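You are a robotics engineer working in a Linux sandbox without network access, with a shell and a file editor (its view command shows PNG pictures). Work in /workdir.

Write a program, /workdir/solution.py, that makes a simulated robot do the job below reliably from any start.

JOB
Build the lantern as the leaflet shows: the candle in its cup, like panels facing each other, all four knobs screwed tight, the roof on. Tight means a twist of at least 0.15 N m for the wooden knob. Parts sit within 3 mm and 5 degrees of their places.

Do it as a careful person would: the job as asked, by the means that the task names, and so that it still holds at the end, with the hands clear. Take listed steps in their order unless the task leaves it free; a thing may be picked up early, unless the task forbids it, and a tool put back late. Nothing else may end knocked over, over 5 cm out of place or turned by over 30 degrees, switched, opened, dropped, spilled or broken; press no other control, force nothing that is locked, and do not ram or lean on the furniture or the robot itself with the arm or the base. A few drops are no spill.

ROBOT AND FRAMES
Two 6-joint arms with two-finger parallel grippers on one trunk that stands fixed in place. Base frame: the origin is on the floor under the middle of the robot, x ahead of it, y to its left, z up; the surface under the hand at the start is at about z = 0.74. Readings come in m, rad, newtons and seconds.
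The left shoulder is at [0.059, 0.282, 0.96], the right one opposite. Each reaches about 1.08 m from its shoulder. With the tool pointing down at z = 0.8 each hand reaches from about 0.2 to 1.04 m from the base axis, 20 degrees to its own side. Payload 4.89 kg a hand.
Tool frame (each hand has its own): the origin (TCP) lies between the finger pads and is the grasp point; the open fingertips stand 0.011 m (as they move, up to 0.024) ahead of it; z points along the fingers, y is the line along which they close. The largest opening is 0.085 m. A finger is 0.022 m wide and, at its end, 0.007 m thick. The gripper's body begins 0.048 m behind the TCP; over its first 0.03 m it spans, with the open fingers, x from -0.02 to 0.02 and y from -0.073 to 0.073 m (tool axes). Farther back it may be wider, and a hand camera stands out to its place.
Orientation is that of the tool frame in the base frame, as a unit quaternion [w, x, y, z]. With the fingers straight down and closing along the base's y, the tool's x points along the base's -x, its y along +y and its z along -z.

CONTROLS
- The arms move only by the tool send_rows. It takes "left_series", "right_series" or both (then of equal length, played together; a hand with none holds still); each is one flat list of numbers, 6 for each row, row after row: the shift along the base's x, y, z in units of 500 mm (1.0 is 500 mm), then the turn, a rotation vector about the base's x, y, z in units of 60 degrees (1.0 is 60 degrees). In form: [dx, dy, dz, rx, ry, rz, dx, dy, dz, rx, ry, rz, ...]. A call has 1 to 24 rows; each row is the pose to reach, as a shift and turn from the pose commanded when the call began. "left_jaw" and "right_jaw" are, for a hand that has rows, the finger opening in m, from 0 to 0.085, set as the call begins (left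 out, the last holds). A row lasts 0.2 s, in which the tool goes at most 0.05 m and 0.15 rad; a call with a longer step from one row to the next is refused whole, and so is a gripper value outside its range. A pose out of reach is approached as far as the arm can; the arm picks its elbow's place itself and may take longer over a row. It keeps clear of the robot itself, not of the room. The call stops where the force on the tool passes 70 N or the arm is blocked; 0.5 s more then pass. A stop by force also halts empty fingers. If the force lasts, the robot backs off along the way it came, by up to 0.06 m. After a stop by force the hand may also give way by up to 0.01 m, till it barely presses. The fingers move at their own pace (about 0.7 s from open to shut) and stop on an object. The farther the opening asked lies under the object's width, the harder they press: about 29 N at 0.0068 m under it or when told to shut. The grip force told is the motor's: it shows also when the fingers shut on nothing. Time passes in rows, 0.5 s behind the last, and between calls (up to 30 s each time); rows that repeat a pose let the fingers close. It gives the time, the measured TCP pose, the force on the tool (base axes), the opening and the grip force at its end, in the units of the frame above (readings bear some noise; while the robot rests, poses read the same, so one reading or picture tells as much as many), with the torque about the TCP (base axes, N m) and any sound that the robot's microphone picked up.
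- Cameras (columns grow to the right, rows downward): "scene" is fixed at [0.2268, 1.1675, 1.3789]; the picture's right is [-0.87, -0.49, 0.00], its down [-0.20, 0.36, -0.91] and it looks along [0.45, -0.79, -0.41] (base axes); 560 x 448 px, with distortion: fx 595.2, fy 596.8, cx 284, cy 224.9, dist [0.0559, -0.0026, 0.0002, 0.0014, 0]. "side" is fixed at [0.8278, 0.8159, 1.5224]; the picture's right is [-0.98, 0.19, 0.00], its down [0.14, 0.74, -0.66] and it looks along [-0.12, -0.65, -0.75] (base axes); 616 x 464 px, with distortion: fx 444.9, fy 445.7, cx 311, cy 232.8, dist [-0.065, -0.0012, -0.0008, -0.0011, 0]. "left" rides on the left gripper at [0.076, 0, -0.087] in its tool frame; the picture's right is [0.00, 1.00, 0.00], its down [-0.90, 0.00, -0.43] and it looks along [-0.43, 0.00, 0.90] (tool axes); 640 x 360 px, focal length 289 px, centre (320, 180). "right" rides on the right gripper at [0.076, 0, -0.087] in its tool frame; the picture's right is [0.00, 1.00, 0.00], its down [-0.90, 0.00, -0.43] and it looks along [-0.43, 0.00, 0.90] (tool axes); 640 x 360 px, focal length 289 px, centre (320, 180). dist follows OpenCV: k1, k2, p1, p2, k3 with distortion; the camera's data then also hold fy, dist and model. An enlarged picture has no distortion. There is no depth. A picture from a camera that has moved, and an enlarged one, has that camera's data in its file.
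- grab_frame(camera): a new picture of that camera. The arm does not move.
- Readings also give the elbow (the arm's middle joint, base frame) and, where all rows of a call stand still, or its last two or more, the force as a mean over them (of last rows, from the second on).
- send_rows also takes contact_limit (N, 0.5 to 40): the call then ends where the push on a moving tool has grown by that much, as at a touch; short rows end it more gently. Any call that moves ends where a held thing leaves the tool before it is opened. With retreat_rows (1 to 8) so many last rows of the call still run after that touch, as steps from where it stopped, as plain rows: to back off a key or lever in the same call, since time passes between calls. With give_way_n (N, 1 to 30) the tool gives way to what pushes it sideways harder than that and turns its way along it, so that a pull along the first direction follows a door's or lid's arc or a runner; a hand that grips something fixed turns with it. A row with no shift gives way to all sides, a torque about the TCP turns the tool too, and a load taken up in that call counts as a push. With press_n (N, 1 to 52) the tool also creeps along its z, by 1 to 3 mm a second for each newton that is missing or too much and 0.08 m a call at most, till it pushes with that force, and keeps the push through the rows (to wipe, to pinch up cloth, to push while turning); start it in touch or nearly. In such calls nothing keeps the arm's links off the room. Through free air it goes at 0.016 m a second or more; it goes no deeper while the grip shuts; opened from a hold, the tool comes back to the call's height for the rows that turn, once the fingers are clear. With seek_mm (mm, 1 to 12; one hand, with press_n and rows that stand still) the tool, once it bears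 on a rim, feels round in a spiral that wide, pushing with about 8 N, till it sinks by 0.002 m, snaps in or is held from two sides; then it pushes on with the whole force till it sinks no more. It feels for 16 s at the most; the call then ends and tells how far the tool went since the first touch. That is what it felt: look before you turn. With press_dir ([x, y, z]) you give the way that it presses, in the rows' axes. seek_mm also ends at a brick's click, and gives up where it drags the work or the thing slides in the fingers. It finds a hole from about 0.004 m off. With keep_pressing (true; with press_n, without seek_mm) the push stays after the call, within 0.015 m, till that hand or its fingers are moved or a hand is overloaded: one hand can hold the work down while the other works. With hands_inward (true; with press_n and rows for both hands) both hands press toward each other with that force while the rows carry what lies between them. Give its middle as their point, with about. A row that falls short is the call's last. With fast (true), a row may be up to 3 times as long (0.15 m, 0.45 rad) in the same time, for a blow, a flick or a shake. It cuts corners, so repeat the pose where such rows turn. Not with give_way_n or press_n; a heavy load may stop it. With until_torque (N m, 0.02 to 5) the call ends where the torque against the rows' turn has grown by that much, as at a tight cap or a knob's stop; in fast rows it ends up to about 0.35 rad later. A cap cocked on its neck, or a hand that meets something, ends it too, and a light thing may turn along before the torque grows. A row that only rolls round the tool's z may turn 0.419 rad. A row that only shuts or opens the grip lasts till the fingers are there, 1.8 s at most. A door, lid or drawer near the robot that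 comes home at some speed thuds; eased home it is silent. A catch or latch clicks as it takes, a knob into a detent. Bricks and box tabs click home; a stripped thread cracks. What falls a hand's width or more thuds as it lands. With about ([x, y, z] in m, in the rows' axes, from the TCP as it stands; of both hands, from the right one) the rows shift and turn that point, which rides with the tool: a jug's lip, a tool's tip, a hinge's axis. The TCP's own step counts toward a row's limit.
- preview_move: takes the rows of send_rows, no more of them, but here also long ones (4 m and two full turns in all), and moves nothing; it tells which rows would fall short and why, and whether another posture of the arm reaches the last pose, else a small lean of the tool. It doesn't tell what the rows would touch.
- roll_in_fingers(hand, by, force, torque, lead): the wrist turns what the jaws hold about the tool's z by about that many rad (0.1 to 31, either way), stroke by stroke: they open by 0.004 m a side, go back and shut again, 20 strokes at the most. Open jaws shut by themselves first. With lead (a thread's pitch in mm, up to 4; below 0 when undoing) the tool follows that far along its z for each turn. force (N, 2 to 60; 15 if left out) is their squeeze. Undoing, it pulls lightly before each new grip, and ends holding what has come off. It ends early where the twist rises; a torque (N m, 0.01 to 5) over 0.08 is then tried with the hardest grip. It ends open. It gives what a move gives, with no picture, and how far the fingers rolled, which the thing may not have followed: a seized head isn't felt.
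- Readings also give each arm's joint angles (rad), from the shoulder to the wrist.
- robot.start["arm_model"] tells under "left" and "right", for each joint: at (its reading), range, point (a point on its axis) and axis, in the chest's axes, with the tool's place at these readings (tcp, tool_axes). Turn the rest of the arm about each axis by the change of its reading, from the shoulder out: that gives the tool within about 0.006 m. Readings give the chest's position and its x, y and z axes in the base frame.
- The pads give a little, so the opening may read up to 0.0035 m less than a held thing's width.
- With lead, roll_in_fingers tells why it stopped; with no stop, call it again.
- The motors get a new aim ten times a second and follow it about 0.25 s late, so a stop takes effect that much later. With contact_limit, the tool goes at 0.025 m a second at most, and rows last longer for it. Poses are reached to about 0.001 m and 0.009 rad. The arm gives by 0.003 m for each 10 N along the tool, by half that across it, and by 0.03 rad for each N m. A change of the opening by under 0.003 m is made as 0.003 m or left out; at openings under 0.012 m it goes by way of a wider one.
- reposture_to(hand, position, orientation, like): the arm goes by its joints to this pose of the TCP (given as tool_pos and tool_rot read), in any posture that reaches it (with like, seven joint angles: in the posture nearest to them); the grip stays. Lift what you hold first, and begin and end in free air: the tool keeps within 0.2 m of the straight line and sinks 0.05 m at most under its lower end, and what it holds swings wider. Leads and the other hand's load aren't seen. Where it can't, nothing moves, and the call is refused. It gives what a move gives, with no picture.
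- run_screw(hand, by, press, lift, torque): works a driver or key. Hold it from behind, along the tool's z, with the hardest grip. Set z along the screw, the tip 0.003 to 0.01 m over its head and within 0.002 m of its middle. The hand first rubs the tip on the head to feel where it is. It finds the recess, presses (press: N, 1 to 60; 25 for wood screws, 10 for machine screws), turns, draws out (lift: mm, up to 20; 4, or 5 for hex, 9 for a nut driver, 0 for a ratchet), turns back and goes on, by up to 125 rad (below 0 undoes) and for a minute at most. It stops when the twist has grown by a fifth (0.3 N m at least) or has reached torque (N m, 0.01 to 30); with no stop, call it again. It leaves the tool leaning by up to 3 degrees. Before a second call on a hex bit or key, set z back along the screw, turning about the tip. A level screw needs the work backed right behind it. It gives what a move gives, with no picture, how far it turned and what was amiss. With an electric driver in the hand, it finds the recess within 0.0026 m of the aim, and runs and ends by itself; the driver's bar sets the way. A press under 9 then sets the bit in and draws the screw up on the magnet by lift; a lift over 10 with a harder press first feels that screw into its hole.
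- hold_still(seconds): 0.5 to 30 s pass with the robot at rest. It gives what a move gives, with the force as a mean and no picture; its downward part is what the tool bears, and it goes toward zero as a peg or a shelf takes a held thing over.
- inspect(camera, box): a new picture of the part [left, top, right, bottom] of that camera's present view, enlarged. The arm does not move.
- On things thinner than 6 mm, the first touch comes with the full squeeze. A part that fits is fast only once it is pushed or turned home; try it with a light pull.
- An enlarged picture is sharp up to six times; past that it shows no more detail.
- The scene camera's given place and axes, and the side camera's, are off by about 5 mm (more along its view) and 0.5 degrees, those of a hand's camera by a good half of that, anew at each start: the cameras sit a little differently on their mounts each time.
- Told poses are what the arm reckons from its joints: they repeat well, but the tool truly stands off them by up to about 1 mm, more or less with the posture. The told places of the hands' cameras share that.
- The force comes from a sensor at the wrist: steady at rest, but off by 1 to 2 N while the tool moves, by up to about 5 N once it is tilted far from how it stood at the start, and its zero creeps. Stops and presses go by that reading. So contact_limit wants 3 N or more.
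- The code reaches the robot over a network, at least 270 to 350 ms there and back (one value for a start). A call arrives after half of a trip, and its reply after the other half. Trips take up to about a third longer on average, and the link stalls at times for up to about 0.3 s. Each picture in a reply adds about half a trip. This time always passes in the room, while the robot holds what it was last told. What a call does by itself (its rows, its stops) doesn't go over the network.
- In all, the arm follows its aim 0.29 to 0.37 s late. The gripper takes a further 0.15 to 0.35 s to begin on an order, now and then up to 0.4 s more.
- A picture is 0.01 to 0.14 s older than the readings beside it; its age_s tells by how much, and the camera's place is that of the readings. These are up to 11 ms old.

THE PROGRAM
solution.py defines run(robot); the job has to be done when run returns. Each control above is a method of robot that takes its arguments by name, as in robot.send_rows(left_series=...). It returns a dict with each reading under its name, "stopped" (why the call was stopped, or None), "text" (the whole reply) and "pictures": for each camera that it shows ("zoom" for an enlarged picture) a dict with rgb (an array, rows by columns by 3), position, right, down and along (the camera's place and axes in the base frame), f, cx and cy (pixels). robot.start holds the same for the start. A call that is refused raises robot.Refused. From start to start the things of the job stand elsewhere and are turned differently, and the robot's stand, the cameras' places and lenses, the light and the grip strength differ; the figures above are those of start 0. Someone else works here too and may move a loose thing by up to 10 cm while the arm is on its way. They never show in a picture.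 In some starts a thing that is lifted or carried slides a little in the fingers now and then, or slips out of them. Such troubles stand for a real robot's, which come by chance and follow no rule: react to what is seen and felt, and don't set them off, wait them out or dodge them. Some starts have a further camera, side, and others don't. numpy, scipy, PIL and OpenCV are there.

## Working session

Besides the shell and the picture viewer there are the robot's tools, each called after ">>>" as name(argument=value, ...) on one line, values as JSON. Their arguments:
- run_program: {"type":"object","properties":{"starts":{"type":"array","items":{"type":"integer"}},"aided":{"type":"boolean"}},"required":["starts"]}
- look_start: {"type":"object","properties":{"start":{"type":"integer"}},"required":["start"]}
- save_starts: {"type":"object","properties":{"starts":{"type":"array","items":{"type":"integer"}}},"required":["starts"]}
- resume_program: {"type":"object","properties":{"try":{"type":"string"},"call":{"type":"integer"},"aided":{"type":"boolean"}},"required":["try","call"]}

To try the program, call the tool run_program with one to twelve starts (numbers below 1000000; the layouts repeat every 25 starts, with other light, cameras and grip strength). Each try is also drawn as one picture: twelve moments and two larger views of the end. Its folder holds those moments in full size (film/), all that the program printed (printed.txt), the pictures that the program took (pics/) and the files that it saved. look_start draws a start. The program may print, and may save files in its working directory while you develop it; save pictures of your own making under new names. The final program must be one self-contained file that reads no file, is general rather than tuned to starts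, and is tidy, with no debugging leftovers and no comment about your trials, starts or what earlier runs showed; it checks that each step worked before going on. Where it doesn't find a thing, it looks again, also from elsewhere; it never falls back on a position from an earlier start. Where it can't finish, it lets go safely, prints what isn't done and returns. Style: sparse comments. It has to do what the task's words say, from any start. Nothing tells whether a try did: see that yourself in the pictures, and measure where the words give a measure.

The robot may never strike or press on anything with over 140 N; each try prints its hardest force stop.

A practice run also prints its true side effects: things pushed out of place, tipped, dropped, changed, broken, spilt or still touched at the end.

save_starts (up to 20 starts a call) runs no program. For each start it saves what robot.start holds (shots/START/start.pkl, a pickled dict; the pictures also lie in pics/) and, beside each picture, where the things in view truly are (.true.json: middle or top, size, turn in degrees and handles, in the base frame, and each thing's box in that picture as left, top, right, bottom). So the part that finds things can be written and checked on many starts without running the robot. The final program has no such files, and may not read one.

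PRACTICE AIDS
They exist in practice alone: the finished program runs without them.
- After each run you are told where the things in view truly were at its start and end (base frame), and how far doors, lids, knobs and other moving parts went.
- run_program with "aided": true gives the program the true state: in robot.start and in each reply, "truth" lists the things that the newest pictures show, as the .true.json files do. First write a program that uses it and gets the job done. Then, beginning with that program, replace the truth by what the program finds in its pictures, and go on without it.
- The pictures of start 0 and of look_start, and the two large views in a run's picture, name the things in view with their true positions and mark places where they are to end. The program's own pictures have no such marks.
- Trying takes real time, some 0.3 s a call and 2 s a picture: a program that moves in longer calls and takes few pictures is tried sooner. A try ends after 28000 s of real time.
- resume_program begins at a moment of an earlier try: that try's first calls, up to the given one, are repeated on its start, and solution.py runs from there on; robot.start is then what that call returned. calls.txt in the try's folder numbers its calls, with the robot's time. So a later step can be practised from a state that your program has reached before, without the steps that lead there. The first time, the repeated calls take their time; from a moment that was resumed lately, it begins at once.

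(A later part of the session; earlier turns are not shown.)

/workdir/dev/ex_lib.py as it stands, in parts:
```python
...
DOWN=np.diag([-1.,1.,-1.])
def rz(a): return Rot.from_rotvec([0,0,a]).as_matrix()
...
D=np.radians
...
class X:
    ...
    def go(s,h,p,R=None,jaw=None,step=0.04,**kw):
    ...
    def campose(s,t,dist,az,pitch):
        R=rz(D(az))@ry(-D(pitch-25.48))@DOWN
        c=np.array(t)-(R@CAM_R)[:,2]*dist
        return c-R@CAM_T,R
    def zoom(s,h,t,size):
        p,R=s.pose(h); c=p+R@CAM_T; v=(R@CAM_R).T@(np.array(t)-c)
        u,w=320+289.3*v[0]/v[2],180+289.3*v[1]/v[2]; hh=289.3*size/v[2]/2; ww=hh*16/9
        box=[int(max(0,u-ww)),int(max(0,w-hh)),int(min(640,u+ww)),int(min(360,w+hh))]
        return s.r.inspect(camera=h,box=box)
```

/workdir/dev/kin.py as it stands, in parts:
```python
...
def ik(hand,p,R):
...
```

View /workdir/m1.png

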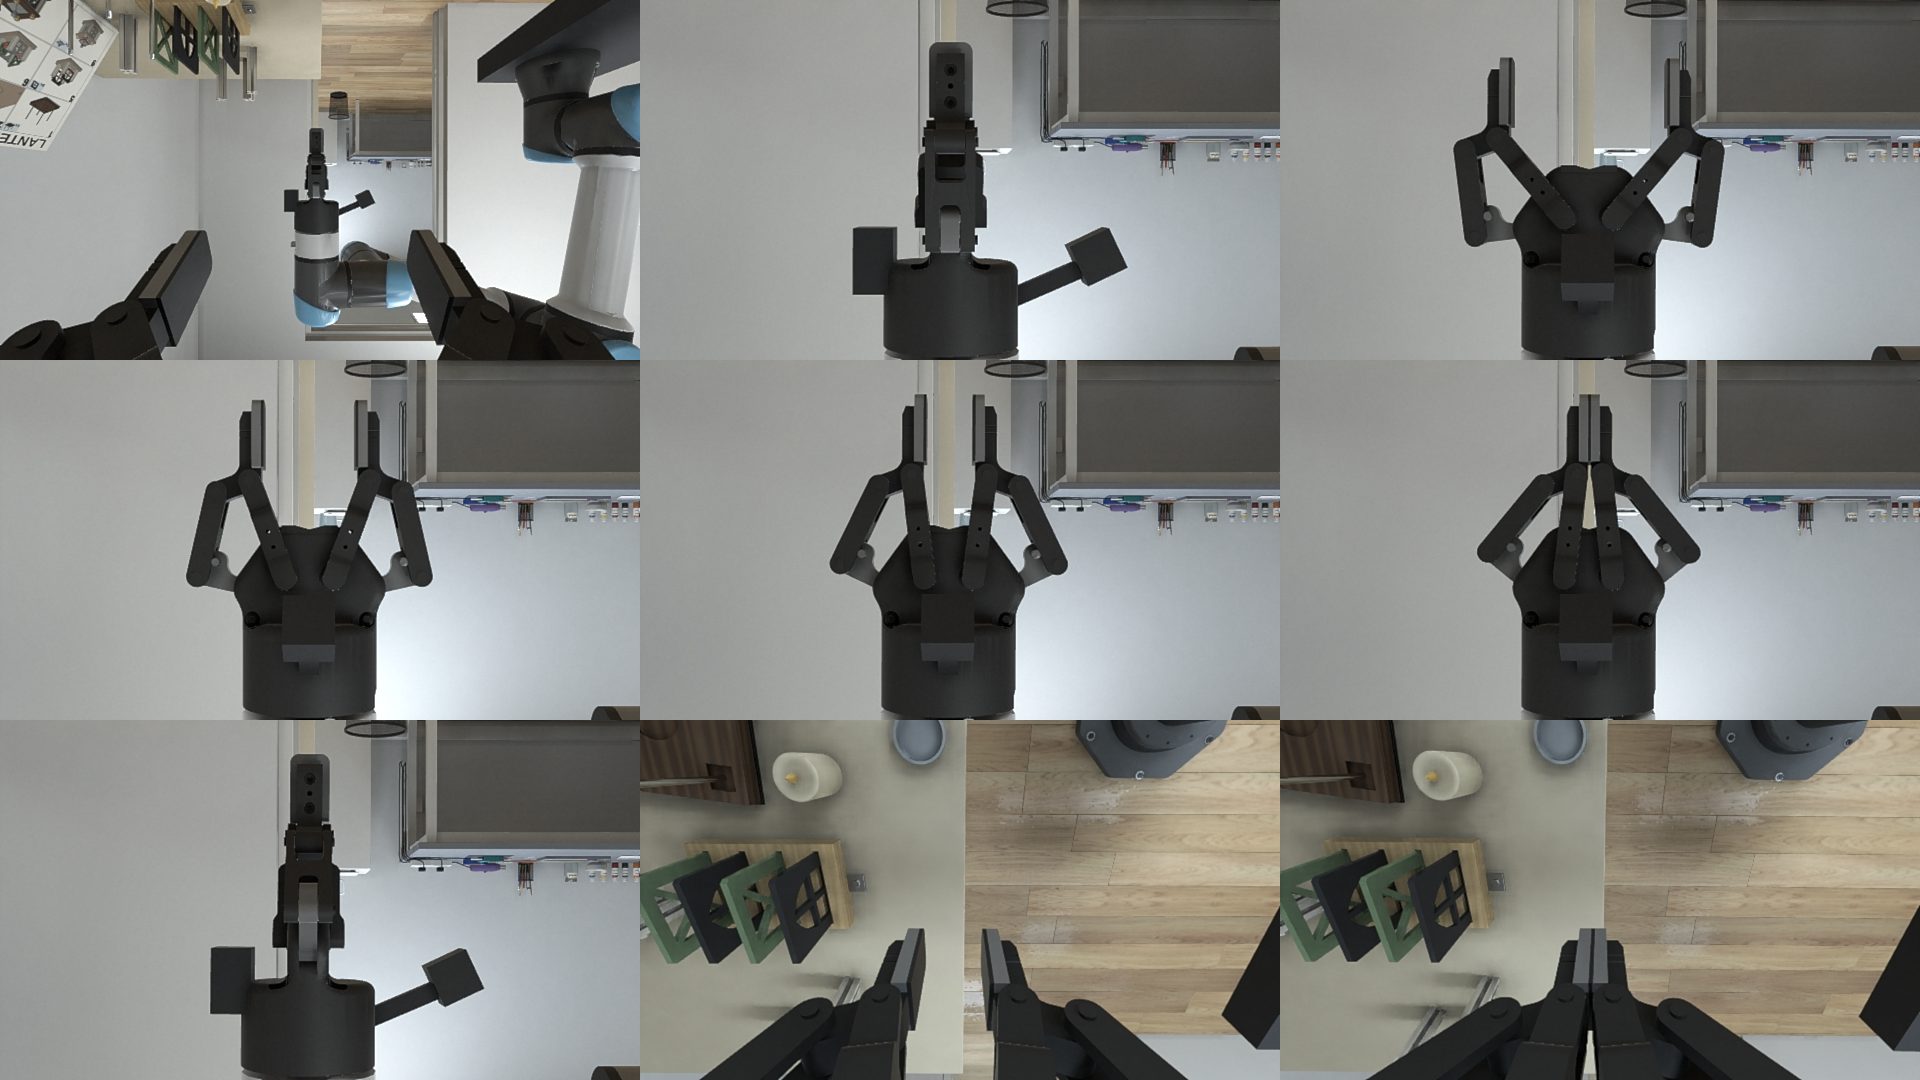

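View /workdir/m2.png

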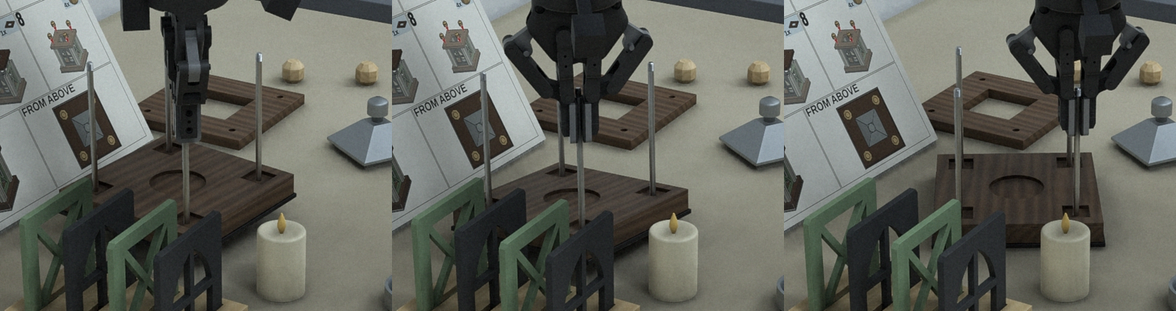

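```bash
cd /workdir
cat > dev/ortho.py <<'E'
import json,cv2,numpy as np
def load(f):
    c=json.load(open(f.replace('.png','.json'))); c['rgb']=cv2.imread(f)[:,:,::-1].copy(); return c
def back(c,u,v,z):
    d=np.array(c['along'])+np.array(c['right'])*(u+.5-c['cx'])/c['f']+np.array(c['down'])*(v+.5-c['cy'])/c['f']
    p=np.array(c['position']); return p+d*(z-p[2])/d[2]
def tri(obs):
    A=np.zeros((3,3));b=np.zeros(3);L=[]
    for c,u,v in obs:
        p=np.array(c['position']);d=back(c,u,v,0)-p;d/=np.linalg.norm(d);M=np.eye(3)-np.outer(d,d);A+=M;b+=M@p;L.append((M,p))
    x=np.linalg.solve(A,b);return x,[round(1000*np.linalg.norm(M@(x-p)),2) for M,p in L]
if __name__=='__main__':
    P=lambda n:load(f'runs/004_start0/pics/{n}_zoom.png')
    c=P('004'); 
    pts=dict(a=(229,70),b=(417,108),c=(378,290),d=(194,252),g1=(297,83),g2=(352,95),g3=(345,133),g4=(290,121),h1=(275,181),h2=(333,182))
    w={k:back(c,*v,0.85) for k,v in pts.items()}
    d=lambda a,b:round(1000*np.linalg.norm(w[a]-w[b]),2)
    print('post',d('a','b'),d('b','c'),d('c','d'),d('d','a'),'groove',d('g1','g2'),d('g3','g4'),'depth',d('g1','g4'),d('g2','g3'),'bore',d('h1','h2'))
    a,b,c=P('027'),P('033'),P('038')
    print('corner NL',tri([(a,443,51),(c,219,42)]))
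    print('corner NR',tri([(a,194,53),(b,164,157),(c,206,245)]))
    print('corner FR',tri([(a,220,243),(b,312,270),(c,403,268)]))
    print('corner FL',tri([(a,414,244),(b,469,166),(c,449,72)]))
    print('rod NL',tri([(a,453,204),(b,320,155),(c,197,128)]))
    print('rod NR',tri([(a,176,200),(c,189,345)]), tri([(P('029'),313,231),(P('041'),306,192)]))
E
python3 dev/ortho.py
```

```text
post 23.8 23.82 23.93 23.6 groove 6.99 7.02 depth 4.83 4.84 bore 7.29
corner NL (array([0.81909658, 0.216122  , 0.76034396]), [np.float64(0.25), np.float64(0.25)])
corner NR (array([0.79857334, 0.06329026, 0.76699848]), [np.float64(1.79), np.float64(0.55), np.float64(1.89)])
corner FR (array([0.95344407, 0.04034758, 0.76254956]), [np.float64(2.5), np.float64(2.12), np.float64(1.51)])
corner FL (array([0.97197782, 0.1964258 , 0.76609335]), [np.float64(1.09), np.float64(1.06), np.float64(1.33)])
rod NL (array([0.83900386, 0.18940287, 0.88872504]), [np.float64(1.88), np.float64(0.98), np.float64(2.34)])
rod NR (array([0.82425772, 0.08237511, 0.88860912]), [np.float64(1.84), np.float64(1.84)]) (array([0.82415603, 0.08286066, 0.89150579]), [np.float64(1.7), np.float64(1.7)])
```

```bash
cd /workdir && mkdir -p src && cat > src/a_geometry.py <<'E'
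"""Builds the lantern kit: cup, candle, posts, panels, top frame, knobs and roof."""
import itertools

import cv2
import numpy as np
from scipy import ndimage
from scipy.spatial import ConvexHull
from scipy.spatial.transform import Rotation

MM = 0.001
DEG = np.pi / 180
TABLE = 0.74
HANDS = ("left", "right")
UP = np.array([0.0, 0.0, 1.0])


# ---------------------------------------------------------------- poses

def pose(position=(0, 0, 0), turn=(0, 0, 0)):
    T = np.eye(4)
    T[:3, :3] = Rotation.from_rotvec(turn).as_matrix()
    T[:3, 3] = position
    return T


def shift(x=0.0, y=0.0, z=0.0):
    T = np.eye(4)
    T[:3, 3] = x, y, z
    return T


def turn_about(axis, angle):
    i, j = (axis + 1) % 3, (axis + 2) % 3
    T = np.eye(4)
    T[i, i] = T[j, j] = np.cos(angle)
    T[j, i] = np.sin(angle)
    T[i, j] = -T[j, i]
    return T


def rot_x(angle):
    return turn_about(0, angle)


def rot_y(angle):
    return turn_about(1, angle)


def rot_z(angle):
    return turn_about(2, angle)


def inv(T):
    out = np.eye(4)
    out[:3, :3] = T[:3, :3].T
    out[:3, 3] = -T[:3, :3].T @ T[:3, 3]
    return out


def apply(T, points):
    return np.asarray(points) @ T[:3, :3].T + T[:3, 3]


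def offset(A, B):
    """Shift and turn that take A to B, in the axes both are given in."""
    return np.r_[B[:3, 3] - A[:3, 3], Rotation.from_matrix(B[:3, :3] @ A[:3, :3].T).as_rotvec()]


def moved(T, twist):
    out = pose(turn=twist[3:]) @ T
    out[:3, 3] = T[:3, 3] + twist[:3]
    return out


def raised(T, height):
    return shift(z=height) @ T


def heading(T):
    return np.arctan2(T[1, 0], T[0, 0])


def lean(T):
    return np.arccos(np.clip(T[2, 2], -1, 1))


def wrap(angle, period=2 * np.pi):
    return (angle + period / 2) % period - period / 2


def norm(v):
    return np.linalg.norm(v, axis=-1)


# ---------------------------------------------------------------- shapes

def ring(radius, z, sides=32, at=(0, 0)):
    a = (np.arange(sides) + 0.5) * 2 * np.pi / sides
    return np.c_[at[0] + radius * np.cos(a), at[1] + radius * np.sin(a), np.full(sides, z)]


def square(side, z, at=(0, 0)):
    return ring(side / np.sqrt(2), z, 4, at)


def box(xs, ys, zs):
    return np.array(list(itertools.product(xs, ys, zs)), float)


def loop(points):
    return list(zip(points, np.roll(points, -1, axis=0)))


def facets(*rings):
    """The edges of a faceted body through these rings."""
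    return sum((loop(r) for r in rings), []) + [e for a, b in zip(rings, rings[1:]) for e in zip(a, b)]


def quarters(points):
    return [apply(rot_z(k * np.pi / 2), points) for k in range(4)]


class Solid:
    """A convex body, as its bounding planes."""

    def __init__(self, vertices):
        self.vertices = vertices
        planes = ConvexHull(vertices).equations
        self.planes = planes[np.unique(planes.round(6), axis=0, return_index=True)[1]]
        self.middle = vertices.mean(0)
        self.radius = norm(vertices - self.middle).max()

    def distance(self, points):
        return (points @ self.planes[:, :3].T + self.planes[:, 3]).max(-1)

    def hides(self, eye, points, margin):
        rays = points - eye
        to_middle = self.middle - eye
        near = np.flatnonzero(norm(np.cross(rays, to_middle)) < (self.radius + abs(margin)) * norm(rays))
        hidden = np.zeros(len(points), bool)
        if len(near):
            height = self.planes[:, :3] @ eye + self.planes[:, 3] - margin
            rate = rays[near] @ self.planes[:, :3].T
            rate[np.abs(rate) < 1e-12] = 1e-12
            t = -height / rate
            hidden[near] = np.where(rate < 0, t, 0).max(1).clip(0) < np.where(rate > 0, t, 1).min(1).clip(None, 1)
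        return hidden


class Shape:
    """A rigid part, given in mm: convex solids, crisp edges, and upright cones whose outline shows."""

    def __init__(self, solids, edges=(), cones=(), spacing=3.0, period=90):
        self.solids = [Solid(np.asarray(v, float) * MM) for v in solids]
        self.cones = np.array(cones, float).reshape(-1, 6) * MM
        self.spacing = spacing * MM
        self.period = period * DEG
        self.vertices = np.vstack([s.vertices for s in self.solids])
        self.middle = (self.vertices.min(0) + self.vertices.max(0)) / 2
        self.radius = norm(self.vertices - self.middle).max()
        self.height = self.vertices[:, 2].max()
        self.points, self.tangents = self.sample([(np.multiply(a, MM), np.multiply(b, MM)) for a, b in edges])
        self.skin = np.vstack([self.surface(s) for s in self.solids])

    def sample(self, edges):
        points, tangents = [np.zeros((0, 3))], [np.zeros((0, 3))]
        for a, b in edges:
            n = max(1, int(norm(b - a) / self.spacing + 0.37))
            points.append(a + np.outer((np.arange(n) + 0.5) / n, b - a))
            tangents.append(np.tile((b - a) / norm(b - a), (n, 1)))
        return np.vstack(points), np.vstack(tangents)

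    @staticmethod
    def surface(solid, pitch=0.007):
        """Points all over a solid's surface, for collision checks."""
        clouds = []
        for a, b, c in solid.vertices[ConvexHull(solid.vertices).simplices]:
            n = int(max(norm(b - a), norm(c - a), norm(c - b)) / (pitch / 2)) + 1
            i, j = np.triu_indices(n + 1)
            clouds.append(a + np.outer(i / n, b - a) + np.outer((j - i) / n, c - a))
        cloud = np.vstack(clouds)
        keep = np.unique(np.floor(cloud / pitch).astype(int), axis=0, return_index=True)[1]
        return np.vstack([solid.vertices, cloud[keep]])

    def hides(self, eye, points, margin):
        hidden = np.zeros(len(points), bool)
        for solid in self.solids:
            hidden |= solid.hides(eye, points, margin)
        return hidden

    def distance(self, points):
        return np.min([s.distance(points) for s in self.solids], axis=0)

    def outline(self, eye):
        """Points and tangents of the edges that are seen from eye (in the shape's frame)."""
        lines = []
        for x, y, r0, z0, r1, z1 in self.cones:
            dx, dy = eye[0] - x, eye[1] - y
            cosine = (r0 + (r1 - r0) * (eye[2] - z0) / (z1 - z0)) / max(np.hypot(dx, dy), 1e-9)
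            if abs(cosine) < 1:
                for a in np.arctan2(dy, dx) + np.array([-1, 1]) * np.arccos(cosine):
                    lines.append([np.array([x + r * np.cos(a), y + r * np.sin(a), z]) for r, z in ((r0, z0), (r1, z1))])
        points, tangents = self.sample(lines)
        points, tangents = np.vstack([self.points, points]), np.vstack([self.tangents, tangents])
        rays = points - eye
        seen = ~self.hides(eye, points, -0.1 * MM) & (norm(np.cross(rays, tangents)) > 0.15 * norm(rays))
        return points[seen], tangents[seen]
E
cat > dev/dims.py <<'E'
import sys,json,glob,cv2,numpy as np
exec(open('src/a_geometry.py').read())
def base_shape(side=156,top=22,pad=160,padh=4,pitch=55,pocket=26,recess=27,shank=2.7,tip=3.0,tipz=140,flat=2.0,cham=148.5):
    rods=square(2*pitch,0)[:,:2]
    solids=[box((-pad/2,pad/2),(-pad/2,pad/2),(0,padh)),box((-side/2,side/2),(-side/2,side/2),(padh,top))]
    edges=facets(square(side,padh),square(side,top))+loop(square(pad,0))+loop(ring(recess,top))
    cones=[]
    for at in rods:
        solids.append(np.vstack([ring(shank,top,12,at),ring(shank,150,12,at)*[1,1,1]]))
        edges+=loop(square(pocket,top,at))+loop(ring(flat,150,12,at))+loop(ring(tip,tipz,12,at))
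        cones+=[(*at,shank,top,shank,tipz),(*at,tip,tipz,tip,cham)]
    return Shape(solids,edges,cones,4)
def post_shape(side=24,groove=7.0,depth=5,bore=3.6,h=110):
    s,g,d=side/2,groove/2,side/2-depth
    o=np.vstack(quarters([(s,-g,0),(d,-g,0),(d,g,0),(s,g,0),(s,s,0)]))
    solids=[box((-d,d),(-d,d),(0,h))]+quarters(box((g,s),(g,s),(0,h)))
    return Shape(solids,facets(o,o+[0,0,h])+loop(ring(bore,h,16)),spacing=2.5)
def cup_shape(r=26,ri=23,h=18,floor=3):
    return Shape([np.vstack([ring(r,0),ring(r,h)])],loop(ring(r,0))+loop(ring(r,h))+loop(ring(ri,h)),[(0,0,r,0,r,h)])
def candle_shape(r=21,h=58.5,rt=20,ht=60,fl=4,fz=66):
    return Shape([np.vstack([ring(r,0),ring(r,h),ring(rt,ht)])],loop(ring(r,0))+loop(ring(rt,ht)),[(0,0,r,0,r,h),(0,0,fl,fz,0.8,76)])
def knob_shape(r0=9.5,r1=13.5,r2=7.5,z1=4,z2=19,h=26):
    rs=[ring(r0,0,8),ring(r1,z1,8),ring(r1,z2,8),ring(r2,h,8)]
    return Shape([np.vstack(rs)],facets(*rs),spacing=2)
def roof_shape(side=76,z0=5,z1=7,top=20,z2=42,r=8,z3=60,spig=58):
    rs=[square(side,z0),square(side,z1),square(top,z2)]
    return Shape([np.vstack(rs),np.vstack([ring(r,z2,16),ring(r,62,16)]),box((-spig/2,spig/2),(-spig/2,spig/2),(0,z0))],facets(*rs)+loop(ring(r,z2,16)),[(0,0,r,z2,r,z3)])
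def frame_shape(side=150,win=62,h=12,pitch=55,hole=3.6):
    e=facets(square(side,0),square(side,h))+facets(square(win,0),square(win,h))
    for at in square(2*pitch,0)[:,:2]: e+=loop(ring(hole,h,12,at))
    return Shape(quarters(box((win/2,side/2),(-side/2,side/2),(0,h))),e,spacing=4)
def panel_shape(w=93,h=105,t=6,c=2.5):
    o=np.array([(w/2-c,0,0),(w/2,0,c),(w/2,0,h-c),(w/2-c,0,h),(c-w/2,0,h),(-w/2,0,h-c),(-w/2,0,c),(c-w/2,0,0)])
    rs=[o+[0,-t/2,0],o+[0,t/2,0]]
    return Shape([np.vstack(rs)],facets(*rs),spacing=4,period=180)
class V:
    def __init__(s,f):
        c=json.load(open(f.replace('.png','.json'))); s.rgb=cv2.imread(f)[:,:,::-1].copy(); s.f=c['f']; s.c=np.array([c['cx'],c['cy']])-0.5
        s.T=np.eye(4); s.T[:3,:3]=Rotation.from_matrix(np.array([c['right'],c['down'],c['along']]).T).as_matrix(); s.T[:3,3]=c['position']
        s.img=cv2.GaussianBlur(s.rgb.astype(np.float32),(0,0),0.7)
def proj(v,C,X):
    q=apply(inv(C),X); return q[:,:2]/q[:,2:]*v.f+v.c,q[:,2]
def match(v,uv,n,R):
    s=np.arange(-R-1,R+1.01,0.5); t=n[:,::-1]*[1,-1]
    g=uv[:,None,None]+s[None,:,None,None]*n[:,None,None]+np.arange(-2,2.1,1)[None,None,:,None]*t[:,None,None]
    g=g.astype(np.float32); p=cv2.remap(v.img,g[...,0].reshape(len(uv),-1),g[...,1].reshape(len(uv),-1),cv2.INTER_LINEAR,borderMode=cv2.BORDER_REPLICATE).reshape(len(uv),len(s),5,3).mean(2)
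    d=norm(p[:,2:]-p[:,:-2]); s=s[1:-1]
    pk=(d[:,1:-1]>=d[:,2:])&(d[:,1:-1]>d[:,:-2])
    sc=np.where(pk,d[:,1:-1]/(d[:,1:-1]+10)*np.exp(-(s[1:-1]/R)**2),0); k=sc.argmax(1)+1; i=np.arange(len(uv))
    a,b,c=d[i,k-1],d[i,k],d[i,k+1]
    return s[k]+0.25*(a-c)/np.minimum(a-2*b+c,-1e-6), np.where(sc.max(1)>0,b*b/(b*b+36),0)
def fitdims(items,out):
    # items: (builder, dims dict to fit, pose, views); one camera correction shared, and a small shift per view
    import inspect
    names=[];x0=[];sig=[]
    for k in range(6): names.append(f'cam{k}');x0.append(0);sig.append(0.003 if k<3 else 0.005)
    idx=[]
    for b,dims,T,views in items:
        d0={k:p.default for k,p in inspect.signature(b).parameters.items()}
        i0=len(x0); x0+=[0]*6; sig+=[0.002,0.002,0.0007,0.001,0.001,0.3]; names+=[b.__name__+str(k) for k in range(6)]
        for k in dims: names.append(b.__name__+'.'+k); x0.append(d0[k]); sig.append(3)
        idx.append(i0)
    x0=np.array(x0,float);x=x0.copy();sig=np.array(sig)
    for it,Rmm in enumerate([5,4,3,2,2,1.5,1.5,1,1,.7,.7,.5,.5,.5]):
        H=np.diag(1/sig**2);g=(x0-x)/sig**2;ims=[]
        for (b,dims,T,views),i0 in zip(items,idx):
            mk=lambda x:b(**dict(zip(dims,x[i0+6:i0+6+len(dims)])))
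            sh=mk(x); alts=[]
            for j in range(len(dims)):
                y=x.copy();y[i0+6+j]+=0.02;alts.append(mk(y))
            for v in views:
                C=v.T@pose(x[:3],x[3:6]); O=moved(T,x[i0:i0+6]); eye=apply(inv(O),C[:3,3])
                P,Tn=sh.outline(eye); uv,z=proj(v,C,apply(O,P)); ok=(uv>3).all(1)&(uv<[636,356]).all(1)&(P@O[2,:3]+O[2,3]>getattr(v,'zmin',0))
                P,Tn,uv,z=P[ok],Tn[ok],uv[ok],z[ok]
                t=proj(v,C,apply(O,P+1e-4*Tn))[0]-uv;t/=norm(t)[:,None];n=t[:,::-1]*[1,-1]
                R=max(2,round(Rmm*MM*v.f/np.median(z))); s,w=match(v,uv,n,R)
                J=np.zeros((len(P),len(x)))
                for k in range(6):
                    e=np.zeros(6);e[k]=1e-5
                    J[:,k]=((proj(v,C@pose(e[:3],e[3:]),apply(O,P))[0]-uv)*n).sum(1)/1e-5
                    J[:,i0+k]=((proj(v,C,apply(moved(O,e),P))[0]-uv)*n).sum(1)/1e-5
                if it>=4:
                  for j,a in enumerate(alts):
                    Q=a.outline(eye)[0]; from scipy.spatial import cKDTree
                    dd,ii=cKDTree(Q).query(P); Q=np.where((dd<6e-5)[:,None],Q[ii],P)
                    J[:,i0+6+j]=((proj(v,C,apply(O,Q))[0]-uv)*n).sum(1)/0.02
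                w=w/(1+(s/(R/2.5))**2)**2/4
                H+=J.T@(J*w[:,None]);g+=J.T@(w*s)
                im=v.rgb.copy()
                for p in uv: cv2.circle(im,tuple(np.round(p*16).astype(int)),12,(255,0,0),-1,cv2.LINE_AA,4)
                ims.append(im)
        x+=np.linalg.solve(H,g)
    sd=np.sqrt(np.diag(np.linalg.inv(H)))
    print(' '.join(f"{n}={v*(1 if '.' in n else 1000):.2f}"+(f"±{e:.2f}" if '.' in n else '') for n,v,e in zip(names,x,sd)))
    while len(ims)%3: ims.append(ims[0]*0)
    cv2.imwrite(out,np.vstack([np.hstack(ims[i:i+3]) for i in range(0,len(ims),3)])[:,:,::-1])
if __name__=='__main__':
    P=lambda *ns:[V(f'runs/004_start0/pics/{n:03d}_zoom.png') for n in ns]
    at=lambda x,y,yaw,z=0.74:pose((x,y,z),(0,0,yaw*DEG))
    pv=P(20,23)
    for v in pv: v.zmin=0.77
    fitdims([(base_shape,['side','top','padh','pitch','pocket','recess','shank','tip','tipz','flat'],at(.887,.13,-97),P(27,29,30,33,34,36,38,41,42)),
      (post_shape,['side','groove','depth','bore'],at(.761,.482,-102),P(4,8,12,15)),(panel_shape,['w','t','c'],at(.762,.315,-90,.746),pv)],'m1.png')
    fitdims([(knob_shape,['r0','r1','r2','z1','z2'],at(.802,-.31,140),P(59,65)),(roof_shape,['z0','z1','top','z2','r'],at(.797,-.12,57),P(70,75)),
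      (cup_shape,['r','ri','h'],at(.637,.151,0),P(80,85)),(candle_shape,['r','rt','ht','fl','fz'],at(.747,.188,0),P(90,95)),(frame_shape,['side','win','pitch','hole'],at(.998,-.127,0),P(98,101))],'m2.png')
E
time python3 dev/dims.py
```

```text
cam0=-0.73 cam1=-1.17 cam2=-0.22 cam3=-5.49 cam4=12.23 cam5=-28.05 base_shape0=0.74 base_shape1=0.34 base_shape2=0.50 base_shape3=0.25 base_shape4=-2.17 base_shape5=19.77 base_shape.side=156.75±0.15 base_shape.top=25.12±0.17 base_shape.padh=5.34±0.40 base_shape.pitch=54.36±0.06 base_shape.pocket=25.30±0.10 base_shape.recess=26.78±0.08 base_shape.shank=2.79±0.03 base_shape.tip=3.06±0.07 base_shape.tipz=142.15±0.20 base_shape.flat=2.12±0.06 post_shape0=-0.81 post_shape1=-1.20 post_shape2=0.12 post_shape3=0.11 post_shape4=-0.18 post_shape5=33.84 post_shape.side=24.34±0.07 post_shape.groove=7.20±0.07 post_shape.depth=5.10±0.05 post_shape.bore=3.67±0.06 panel_shape0=-0.02 panel_shape1=0.33 panel_shape2=0.31 panel_shape3=-0.09 panel_shape4=-0.07 panel_shape5=26.74 panel_shape.w=92.96±0.33 panel_shape.t=6.03±0.23 panel_shape.c=2.26±0.51
cam0=1.98 cam1=-0.49 cam2=-2.01 cam3=0.26 cam4=7.12 cam5=3.61 knob_shape0=-0.24 knob_shape1=2.49 knob_shape2=-0.24 knob_shape3=-0.01 knob_shape4=-0.00 knob_shape5=-23.70 knob_shape.r0=9.32±0.90 knob_shape.r1=13.25±0.12 knob_shape.r2=8.45±0.16 knob_shape.z1=2.88±0.42 knob_shape.z2=19.03±0.42 roof_shape0=-0.71 roof_shape1=-0.24 roof_shape2=0.28 roof_shape3=-0.06 roof_shape4=0.02 roof_shape5=-7.35 roof_shape.z0=6.38±2.19 roof_shape.z1=8.36±0.79 roof_shape.top=19.52±0.48 roof_shape.z2=43.13±0.55 roof_shape.r=8.24±0.25 cup_shape0=0.38 cup_shape1=0.77 cup_shape2=-0.06 cup_shape3=-0.01 cup_shape4=-0.01 cup_shape5=-12.51 cup_shape.r=25.40±0.13 cup_shape.ri=23.81±0.14 cup_shape.h=18.22±0.30 candle_shape0=0.06 candle_shape1=1.21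 candle_shape2=-0.01 candle_shape3=-0.02 candle_shape4=-0.00 candle_shape5=-0.00 candle_shape.r=21.02±0.32 candle_shape.rt=20.24±0.30 candle_shape.ht=59.54±0.63 candle_shape.fl=4.58±1.32 candle_shape.fz=66.22±2.82 frame_shape0=0.14 frame_shape1=2.22 frame_shape2=0.01 frame_shape3=-0.04 frame_shape4=-0.08 frame_shape5=-6.61 frame_shape.side=151.73±0.47 frame_shape.win=62.11±0.38 frame_shape.pitch=55.77±0.33 frame_shape.hole=3.25±0.34
real	0m26.843s
user	0m30.850s
sys	0m0.392s
```

View /workdir/m1.png

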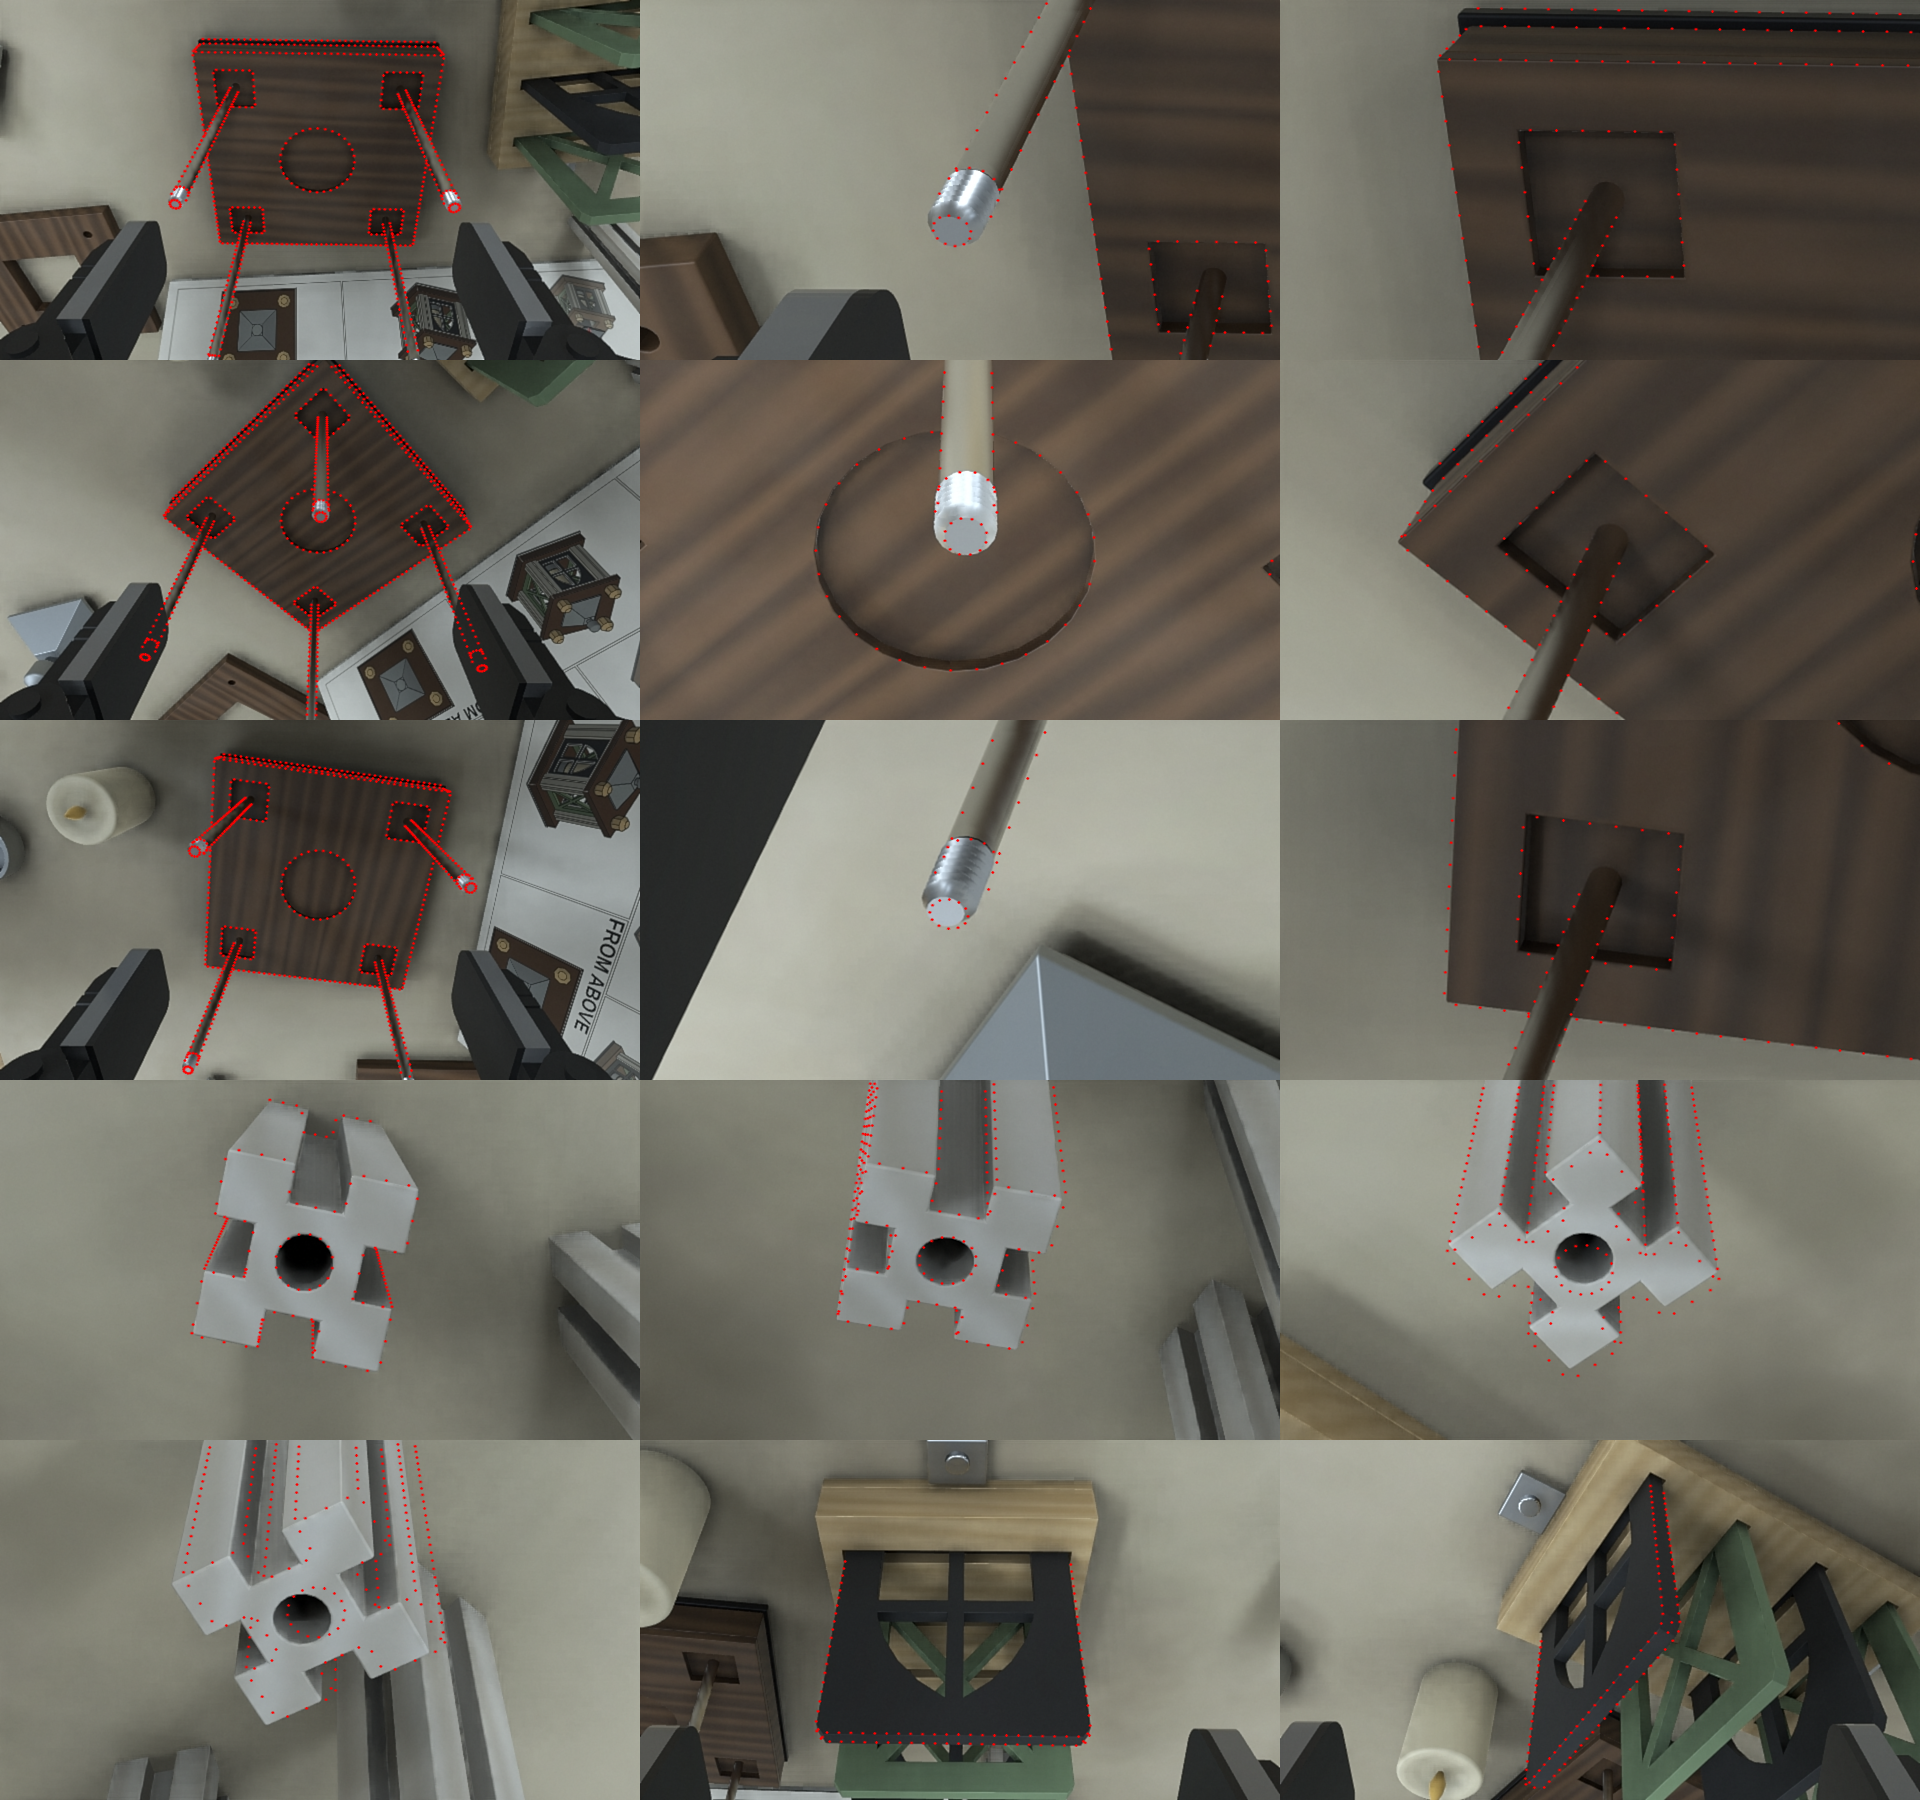

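```bash
cd /workdir && cat dev/ex_lib.py > solution.py; sed -n '/^def ik/,/^def fk/p' dev/kin.py | head -n -1 >> solution.py; cat >> solution.py <<'E'
import pickle
def run(robot):
    x=X(robot); out=[]
    truth={}
    def keep(tag,h,r):
        p=r['pictures'].get('zoom') or r['pictures'][h]
        out.append((tag,h,p,x.last[h+'_grip_width']))
        for t in r.get('truth',[]): truth[(t['name'],tuple(t['centre']))]=t
    for t in robot.start['truth']: truth[(t['name'],tuple(t['centre']))]=t
    x.go('right',[0.45,-0.42,1.1],DOWN)
    for h,s in (('left',1),('right',-1)):
        for px,py,yaw in ((0.62,0.40,0),(0.80,0.50,-70),(0.80,0.30,-70),(0.77,0.10,-70),(0.77,0.05,70),(0.80,0.25,70),(0.82,0.45,70)):
            x.go(h,[px,s*py,1.05],rz(D(s*yaw))@DOWN)
            keep('survey',h,robot.grab_frame(camera=h))
            if yaw==0:
                keep('finger',h,robot.inspect(camera=h,box=[60,220,274,340]))
                keep('finger',h,robot.inspect(camera=h,box=[366,220,580,340]))
        if CAL:
            name='corner post' if h=='left' else 'top frame'
            t=min((t for t in truth.values() if t['name']==name),key=lambda t:np.hypot(t['centre'][0],t['centre'][1]-s*0.42))
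            c=np.array([*t['centre'][:2],t['foot_top_z'][1]])
            for az,pitch,dist in ((130,25,0),(90,10,0.08),(45,30,0),(0,10,0),(0,35,0.1),(-45,20,0),(-90,30,0.08),(-130,25,0)):
                p,R=x.campose(c,dist+(0.17 if h=='left' else 0.27),s*az,pitch)
                q,d=ik(h,p,R)
                if d>0.81 or abs(q[6])>3.0: continue
                x.go(h,p,R); x.last=robot.hold_still(seconds=0.5)
                keep('cal '+name+' %.3f %.3f %.1f'%(c[0],c[1],t['yaw']),h,x.zoom(h,c-[0,0,0.02*(h=='left')],0.08 if h=='left' else 0.2))
            x.go(h,[*x.pose(h)[0][:2],1.0]); 
        x.go(h,[0.45,s*0.42,1.1],DOWN)
    pickle.dump((out,list(truth.values())),open('data.pkl','wb'))
CAL=True
E
```

```text
(no output)
```

>>> run_program(starts=[4,6,16,19], aided=true)

```text
start 4: the program ran to its end; ended at 129 s after 85 calls; force stops 0; side effects: none; picture: runs/006_start4/film.png
truly, at the start (base frame, m): lantern base middle [0.747, 0.156, 0.815], turned -72.0 degrees; candle cup middle [0.716, -0.383, 0.749], turned -9.0 degrees; flameless candle middle [0.898, 0.107, 0.778], turned -93.0 degrees; corner post middle [0.762, 0.452, 0.795], turned -78.0 degrees; corner post middle [0.845, 0.495, 0.795], turned -61.0 degrees; corner post middle [0.982, 0.341, 0.795], turned -68.0 degrees; corner post middle [0.99, 0.459, 0.795], turned -47.0 degrees; arched panel middle [0.762, 0.315, 0.799], turned -90.0 degrees; crossed panel middle [0.804, 0.315, 0.799], turned -90.0 degrees; arched panel middle [0.846, 0.315, 0.799], turned -90.0 degrees; crossed panel middle [0.888, 0.315, 0.799], turned -90.0 degrees; top frame middle [0.753, -0.067, 0.746], turned 154.0 degrees; lantern roof middle [0.772, -0.27, 0.771], turned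 149.0 degrees; wooden knob middle [0.9, 0.021, 0.753], turned -97.0 degrees; wooden knob middle [0.903, -0.236, 0.753], turned -102.0 degrees; wooden knob middle [0.946, -0.408, 0.753], turned 143.0 degrees
truly, at the end (base frame, m): lantern base middle [0.747, 0.156, 0.815], turned -72.0 degrees; candle cup middle [0.716, -0.383, 0.749], turned -9.0 degrees; flameless candle middle [0.898, 0.107, 0.778], turned -93.0 degrees; corner post middle [0.762, 0.452, 0.795], turned -78.0 degrees; corner post middle [0.845, 0.495, 0.795], turned -61.0 degrees; corner post middle [0.982, 0.341, 0.795], turned -68.0 degrees; corner post middle [0.99, 0.459, 0.795], turned -47.0 degrees; arched panel middle [0.762, 0.315, 0.799], turned -90.0 degrees; crossed panel middle [0.804, 0.315, 0.799], turned -90.0 degrees; arched panel middle [0.846, 0.315, 0.799], turned -90.0 degrees; crossed panel middle [0.888, 0.315, 0.799], turned -90.0 degrees; top frame middle [0.753, -0.067, 0.746], turned 154.0 degrees; lantern roof middle [0.772, -0.27, 0.771], turned 149.0 degrees; wooden knob middle [0.9, 0.021, 0.753], turned -97.0 degrees; wooden knob middle [0.903, -0.236, 0.753], turned -102.0 degrees; wooden knob middle [0.946, -0.408, 0.753], turned 143.0 degrees

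start 6: the program ran to its end; ended at 127 s after 85 calls; force stops 0; side effects: none; picture: runs/006_start6/film.png
truly, at the start (base frame, m): lantern base middle [0.812, -0.051, 0.815], turned -1.0 degrees; candle cup middle [0.649, -0.173, 0.749], turned -96.0 degrees; flameless candle middle [0.961, -0.314, 0.778], turned -77.0 degrees; corner post middle [0.687, 0.23, 0.795], turned -61.0 degrees; corner post middle [0.812, 0.231, 0.795], turned -119.0 degrees; corner post middle [0.82, 0.285, 0.795], turned -68.0 degrees; corner post middle [0.891, 0.211, 0.795], turned -61.0 degrees; arched panel middle [0.762, 0.115, 0.799], turned -90.0 degrees; crossed panel middle [0.804, 0.115, 0.799], turned -90.0 degrees; arched panel middle [0.846, 0.115, 0.799], turned -90.0 degrees; crossed panel middle [0.888, 0.115, 0.799], turned -90.0 degrees; top frame middle [0.806, -0.27, 0.746], turned 9.0 degrees; lantern roof middle [1.09, -0.298, 0.771], turned 54.0 degrees; wooden knob middle [0.705, -0.416, 0.753], turned -44.0 degrees; wooden knob middle [0.956, -0.473, 0.753], turned -29.0 degrees; wooden knob middle [0.673, -0.259, 0.753], turned 63.0 degrees
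truly, at the end (base frame, m): lantern base middle [0.812, -0.051, 0.815], turned -1.0 degrees; candle cup middle [0.649, -0.173, 0.749], turned -96.0 degrees; flameless candle middle [0.961, -0.314, 0.778], turned -77.0 degrees; corner post middle [0.687, 0.23, 0.795], turned -61.0 degrees; corner post middle [0.812, 0.231, 0.795], turned -119.0 degrees; corner post middle [0.82, 0.285, 0.795], turned -68.0 degrees; corner post middle [0.891, 0.211, 0.795], turned -61.0 degrees; arched panel middle [0.762, 0.115, 0.799], turned -90.0 degrees; crossed panel middle [0.804, 0.115, 0.799], turned -90.0 degrees; arched panel middle [0.846, 0.115, 0.799], turned -90.0 degrees; crossed panel middle [0.888, 0.115, 0.799], turned -90.0 degrees; top frame middle [0.806, -0.27, 0.746], turned 9.0 degrees; lantern roof middle [1.09, -0.298, 0.771], turned 54.0 degrees; wooden knob middle [0.705, -0.416, 0.753], turned -44.0 degrees; wooden knob middle [0.956, -0.473, 0.753], turned -29.0 degrees; wooden knob middle [0.673, -0.259, 0.753], turned 63.0 degrees

start 16: the program ran to its end; ended at 128 s after 85 calls; force stops 0; side effects: none; picture: runs/006_start16/film.png
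truly, at the start (base frame, m): lantern base middle [0.896, 0.128, 0.815], turned -149.0 degrees; candle cup middle [0.692, 0.177, 0.749], turned -15.0 degrees; flameless candle middle [0.727, -0.041, 0.778], turned -164.0 degrees; corner post middle [0.689, 0.372, 0.795], turned -113.0 degrees; corner post middle [0.719, 0.54, 0.795], turned -76.0 degrees; corner post middle [0.977, 0.309, 0.795], turned -93.0 degrees; corner post middle [0.986, 0.436, 0.795], turned -121.0 degrees; arched panel middle [0.762, 0.315, 0.799], turned -90.0 degrees; crossed panel middle [0.804, 0.315, 0.799], turned -90.0 degrees; arched panel middle [0.846, 0.315, 0.799], turned -90.0 degrees; crossed panel middle [0.888, 0.315, 0.799], turned -90.0 degrees; top frame middle [0.682, -0.327, 0.746], turned 82.0 degrees; lantern roof middle [0.877, -0.423, 0.771], turned -81.0 degrees; wooden knob middle [0.91, -0.115, 0.753], turned 149.0 degrees; wooden knob middle [0.733, 0.024, 0.753], turned -160.0 degrees; wooden knob middle [0.743, -0.203, 0.753], turned 130.0 degrees
truly, at the end (base frame, m): lantern base middle [0.896, 0.128, 0.815], turned -149.0 degrees; candle cup middle [0.692, 0.177, 0.749], turned -15.0 degrees; flameless candle middle [0.727, -0.041, 0.778], turned -164.0 degrees; corner post middle [0.689, 0.372, 0.795], turned -113.0 degrees; corner post middle [0.719, 0.54, 0.795], turned -76.0 degrees; corner post middle [0.977, 0.309, 0.795], turned -93.0 degrees; corner post middle [0.986, 0.436, 0.795], turned -121.0 degrees; arched panel middle [0.762, 0.315, 0.799], turned -90.0 degrees; crossed panel middle [0.804, 0.315, 0.799], turned -90.0 degrees; arched panel middle [0.846, 0.315, 0.799], turned -90.0 degrees; crossed panel middle [0.888, 0.315,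 0.799], turned -90.0 degrees; top frame middle [0.682, -0.327, 0.746], turned 82.0 degrees; lantern roof middle [0.877, -0.423, 0.771], turned -81.0 degrees; wooden knob middle [0.91, -0.115, 0.753], turned 149.0 degrees; wooden knob middle [0.733, 0.024, 0.753], turned -160.0 degrees; wooden knob middle [0.743, -0.203, 0.753], turned 130.0 degrees

start 19: the program ran to its end; ended at 129 s after 85 calls; force stops 0; side effects: none; picture: runs/006_start19/film.png
truly, at the start (base frame, m): lantern base middle [0.742, 0.049, 0.815], turned -112.0 degrees; candle cup middle [0.866, -0.322, 0.749], turned -26.0 degrees; flameless candle middle [0.666, -0.264, 0.778], turned 153.0 degrees; corner post middle [0.731, 0.336, 0.795], turned -83.0 degrees; corner post middle [0.776, 0.362, 0.795], turned -61.0 degrees; corner post middle [0.856, 0.31, 0.795], turned -72.0 degrees; corner post middle [0.882, 0.427, 0.795], turned -66.0 degrees; arched panel middle [0.762, 0.215, 0.799], turned -90.0 degrees; crossed panel middle [0.804, 0.215, 0.799], turned -90.0 degrees; arched panel middle [0.846, 0.215, 0.799], turned -90.0 degrees; crossed panel middle [0.888, 0.215, 0.799], turned -90.0 degrees; top frame middle [0.806, -0.165, 0.746], turned 174.0 degrees; lantern roof middle [1.079, -0.357, 0.771], turned -145.0 degrees; wooden knob middle [0.738, -0.349, 0.753], turned -111.0 degrees; wooden knob middle [0.647, -0.401, 0.753], turned 81.0 degrees; wooden knob middle [0.987, -0.257, 0.753], turned -37.0 degrees
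truly, at the end (base frame, m): lantern base middle [0.742, 0.049, 0.815], turned -112.0 degrees; candle cup middle [0.866, -0.322, 0.749], turned -26.0 degrees; flameless candle middle [0.666, -0.264, 0.778], turned 153.0 degrees; corner post middle [0.731, 0.336, 0.795], turned -83.0 degrees; corner post middle [0.776, 0.362, 0.795], turned -61.0 degrees; corner post middle [0.856, 0.31, 0.795], turned -72.0 degrees; corner post middle [0.882, 0.427, 0.795], turned -66.0 degrees; arched panel middle [0.762, 0.215, 0.799], turned -90.0 degrees; crossed panel middle [0.804, 0.215, 0.799], turned -90.0 degrees; arched panel middle [0.846, 0.215, 0.799], turned -90.0 degrees; crossed panel middle [0.888, 0.215, 0.799], turned -90.0 degrees; top frame middle [0.806, -0.165, 0.746], turned 174.0 degrees; lantern roof middle [1.079, -0.357, 0.771], turned -145.0 degrees; wooden knob middle [0.738, -0.349, 0.753], turned -111.0 degrees; wooden knob middle [0.647, -0.401, 0.753], turned 81.0 degrees; wooden knob middle [0.987, -0.257, 0.753], turned -37.0 degrees
```

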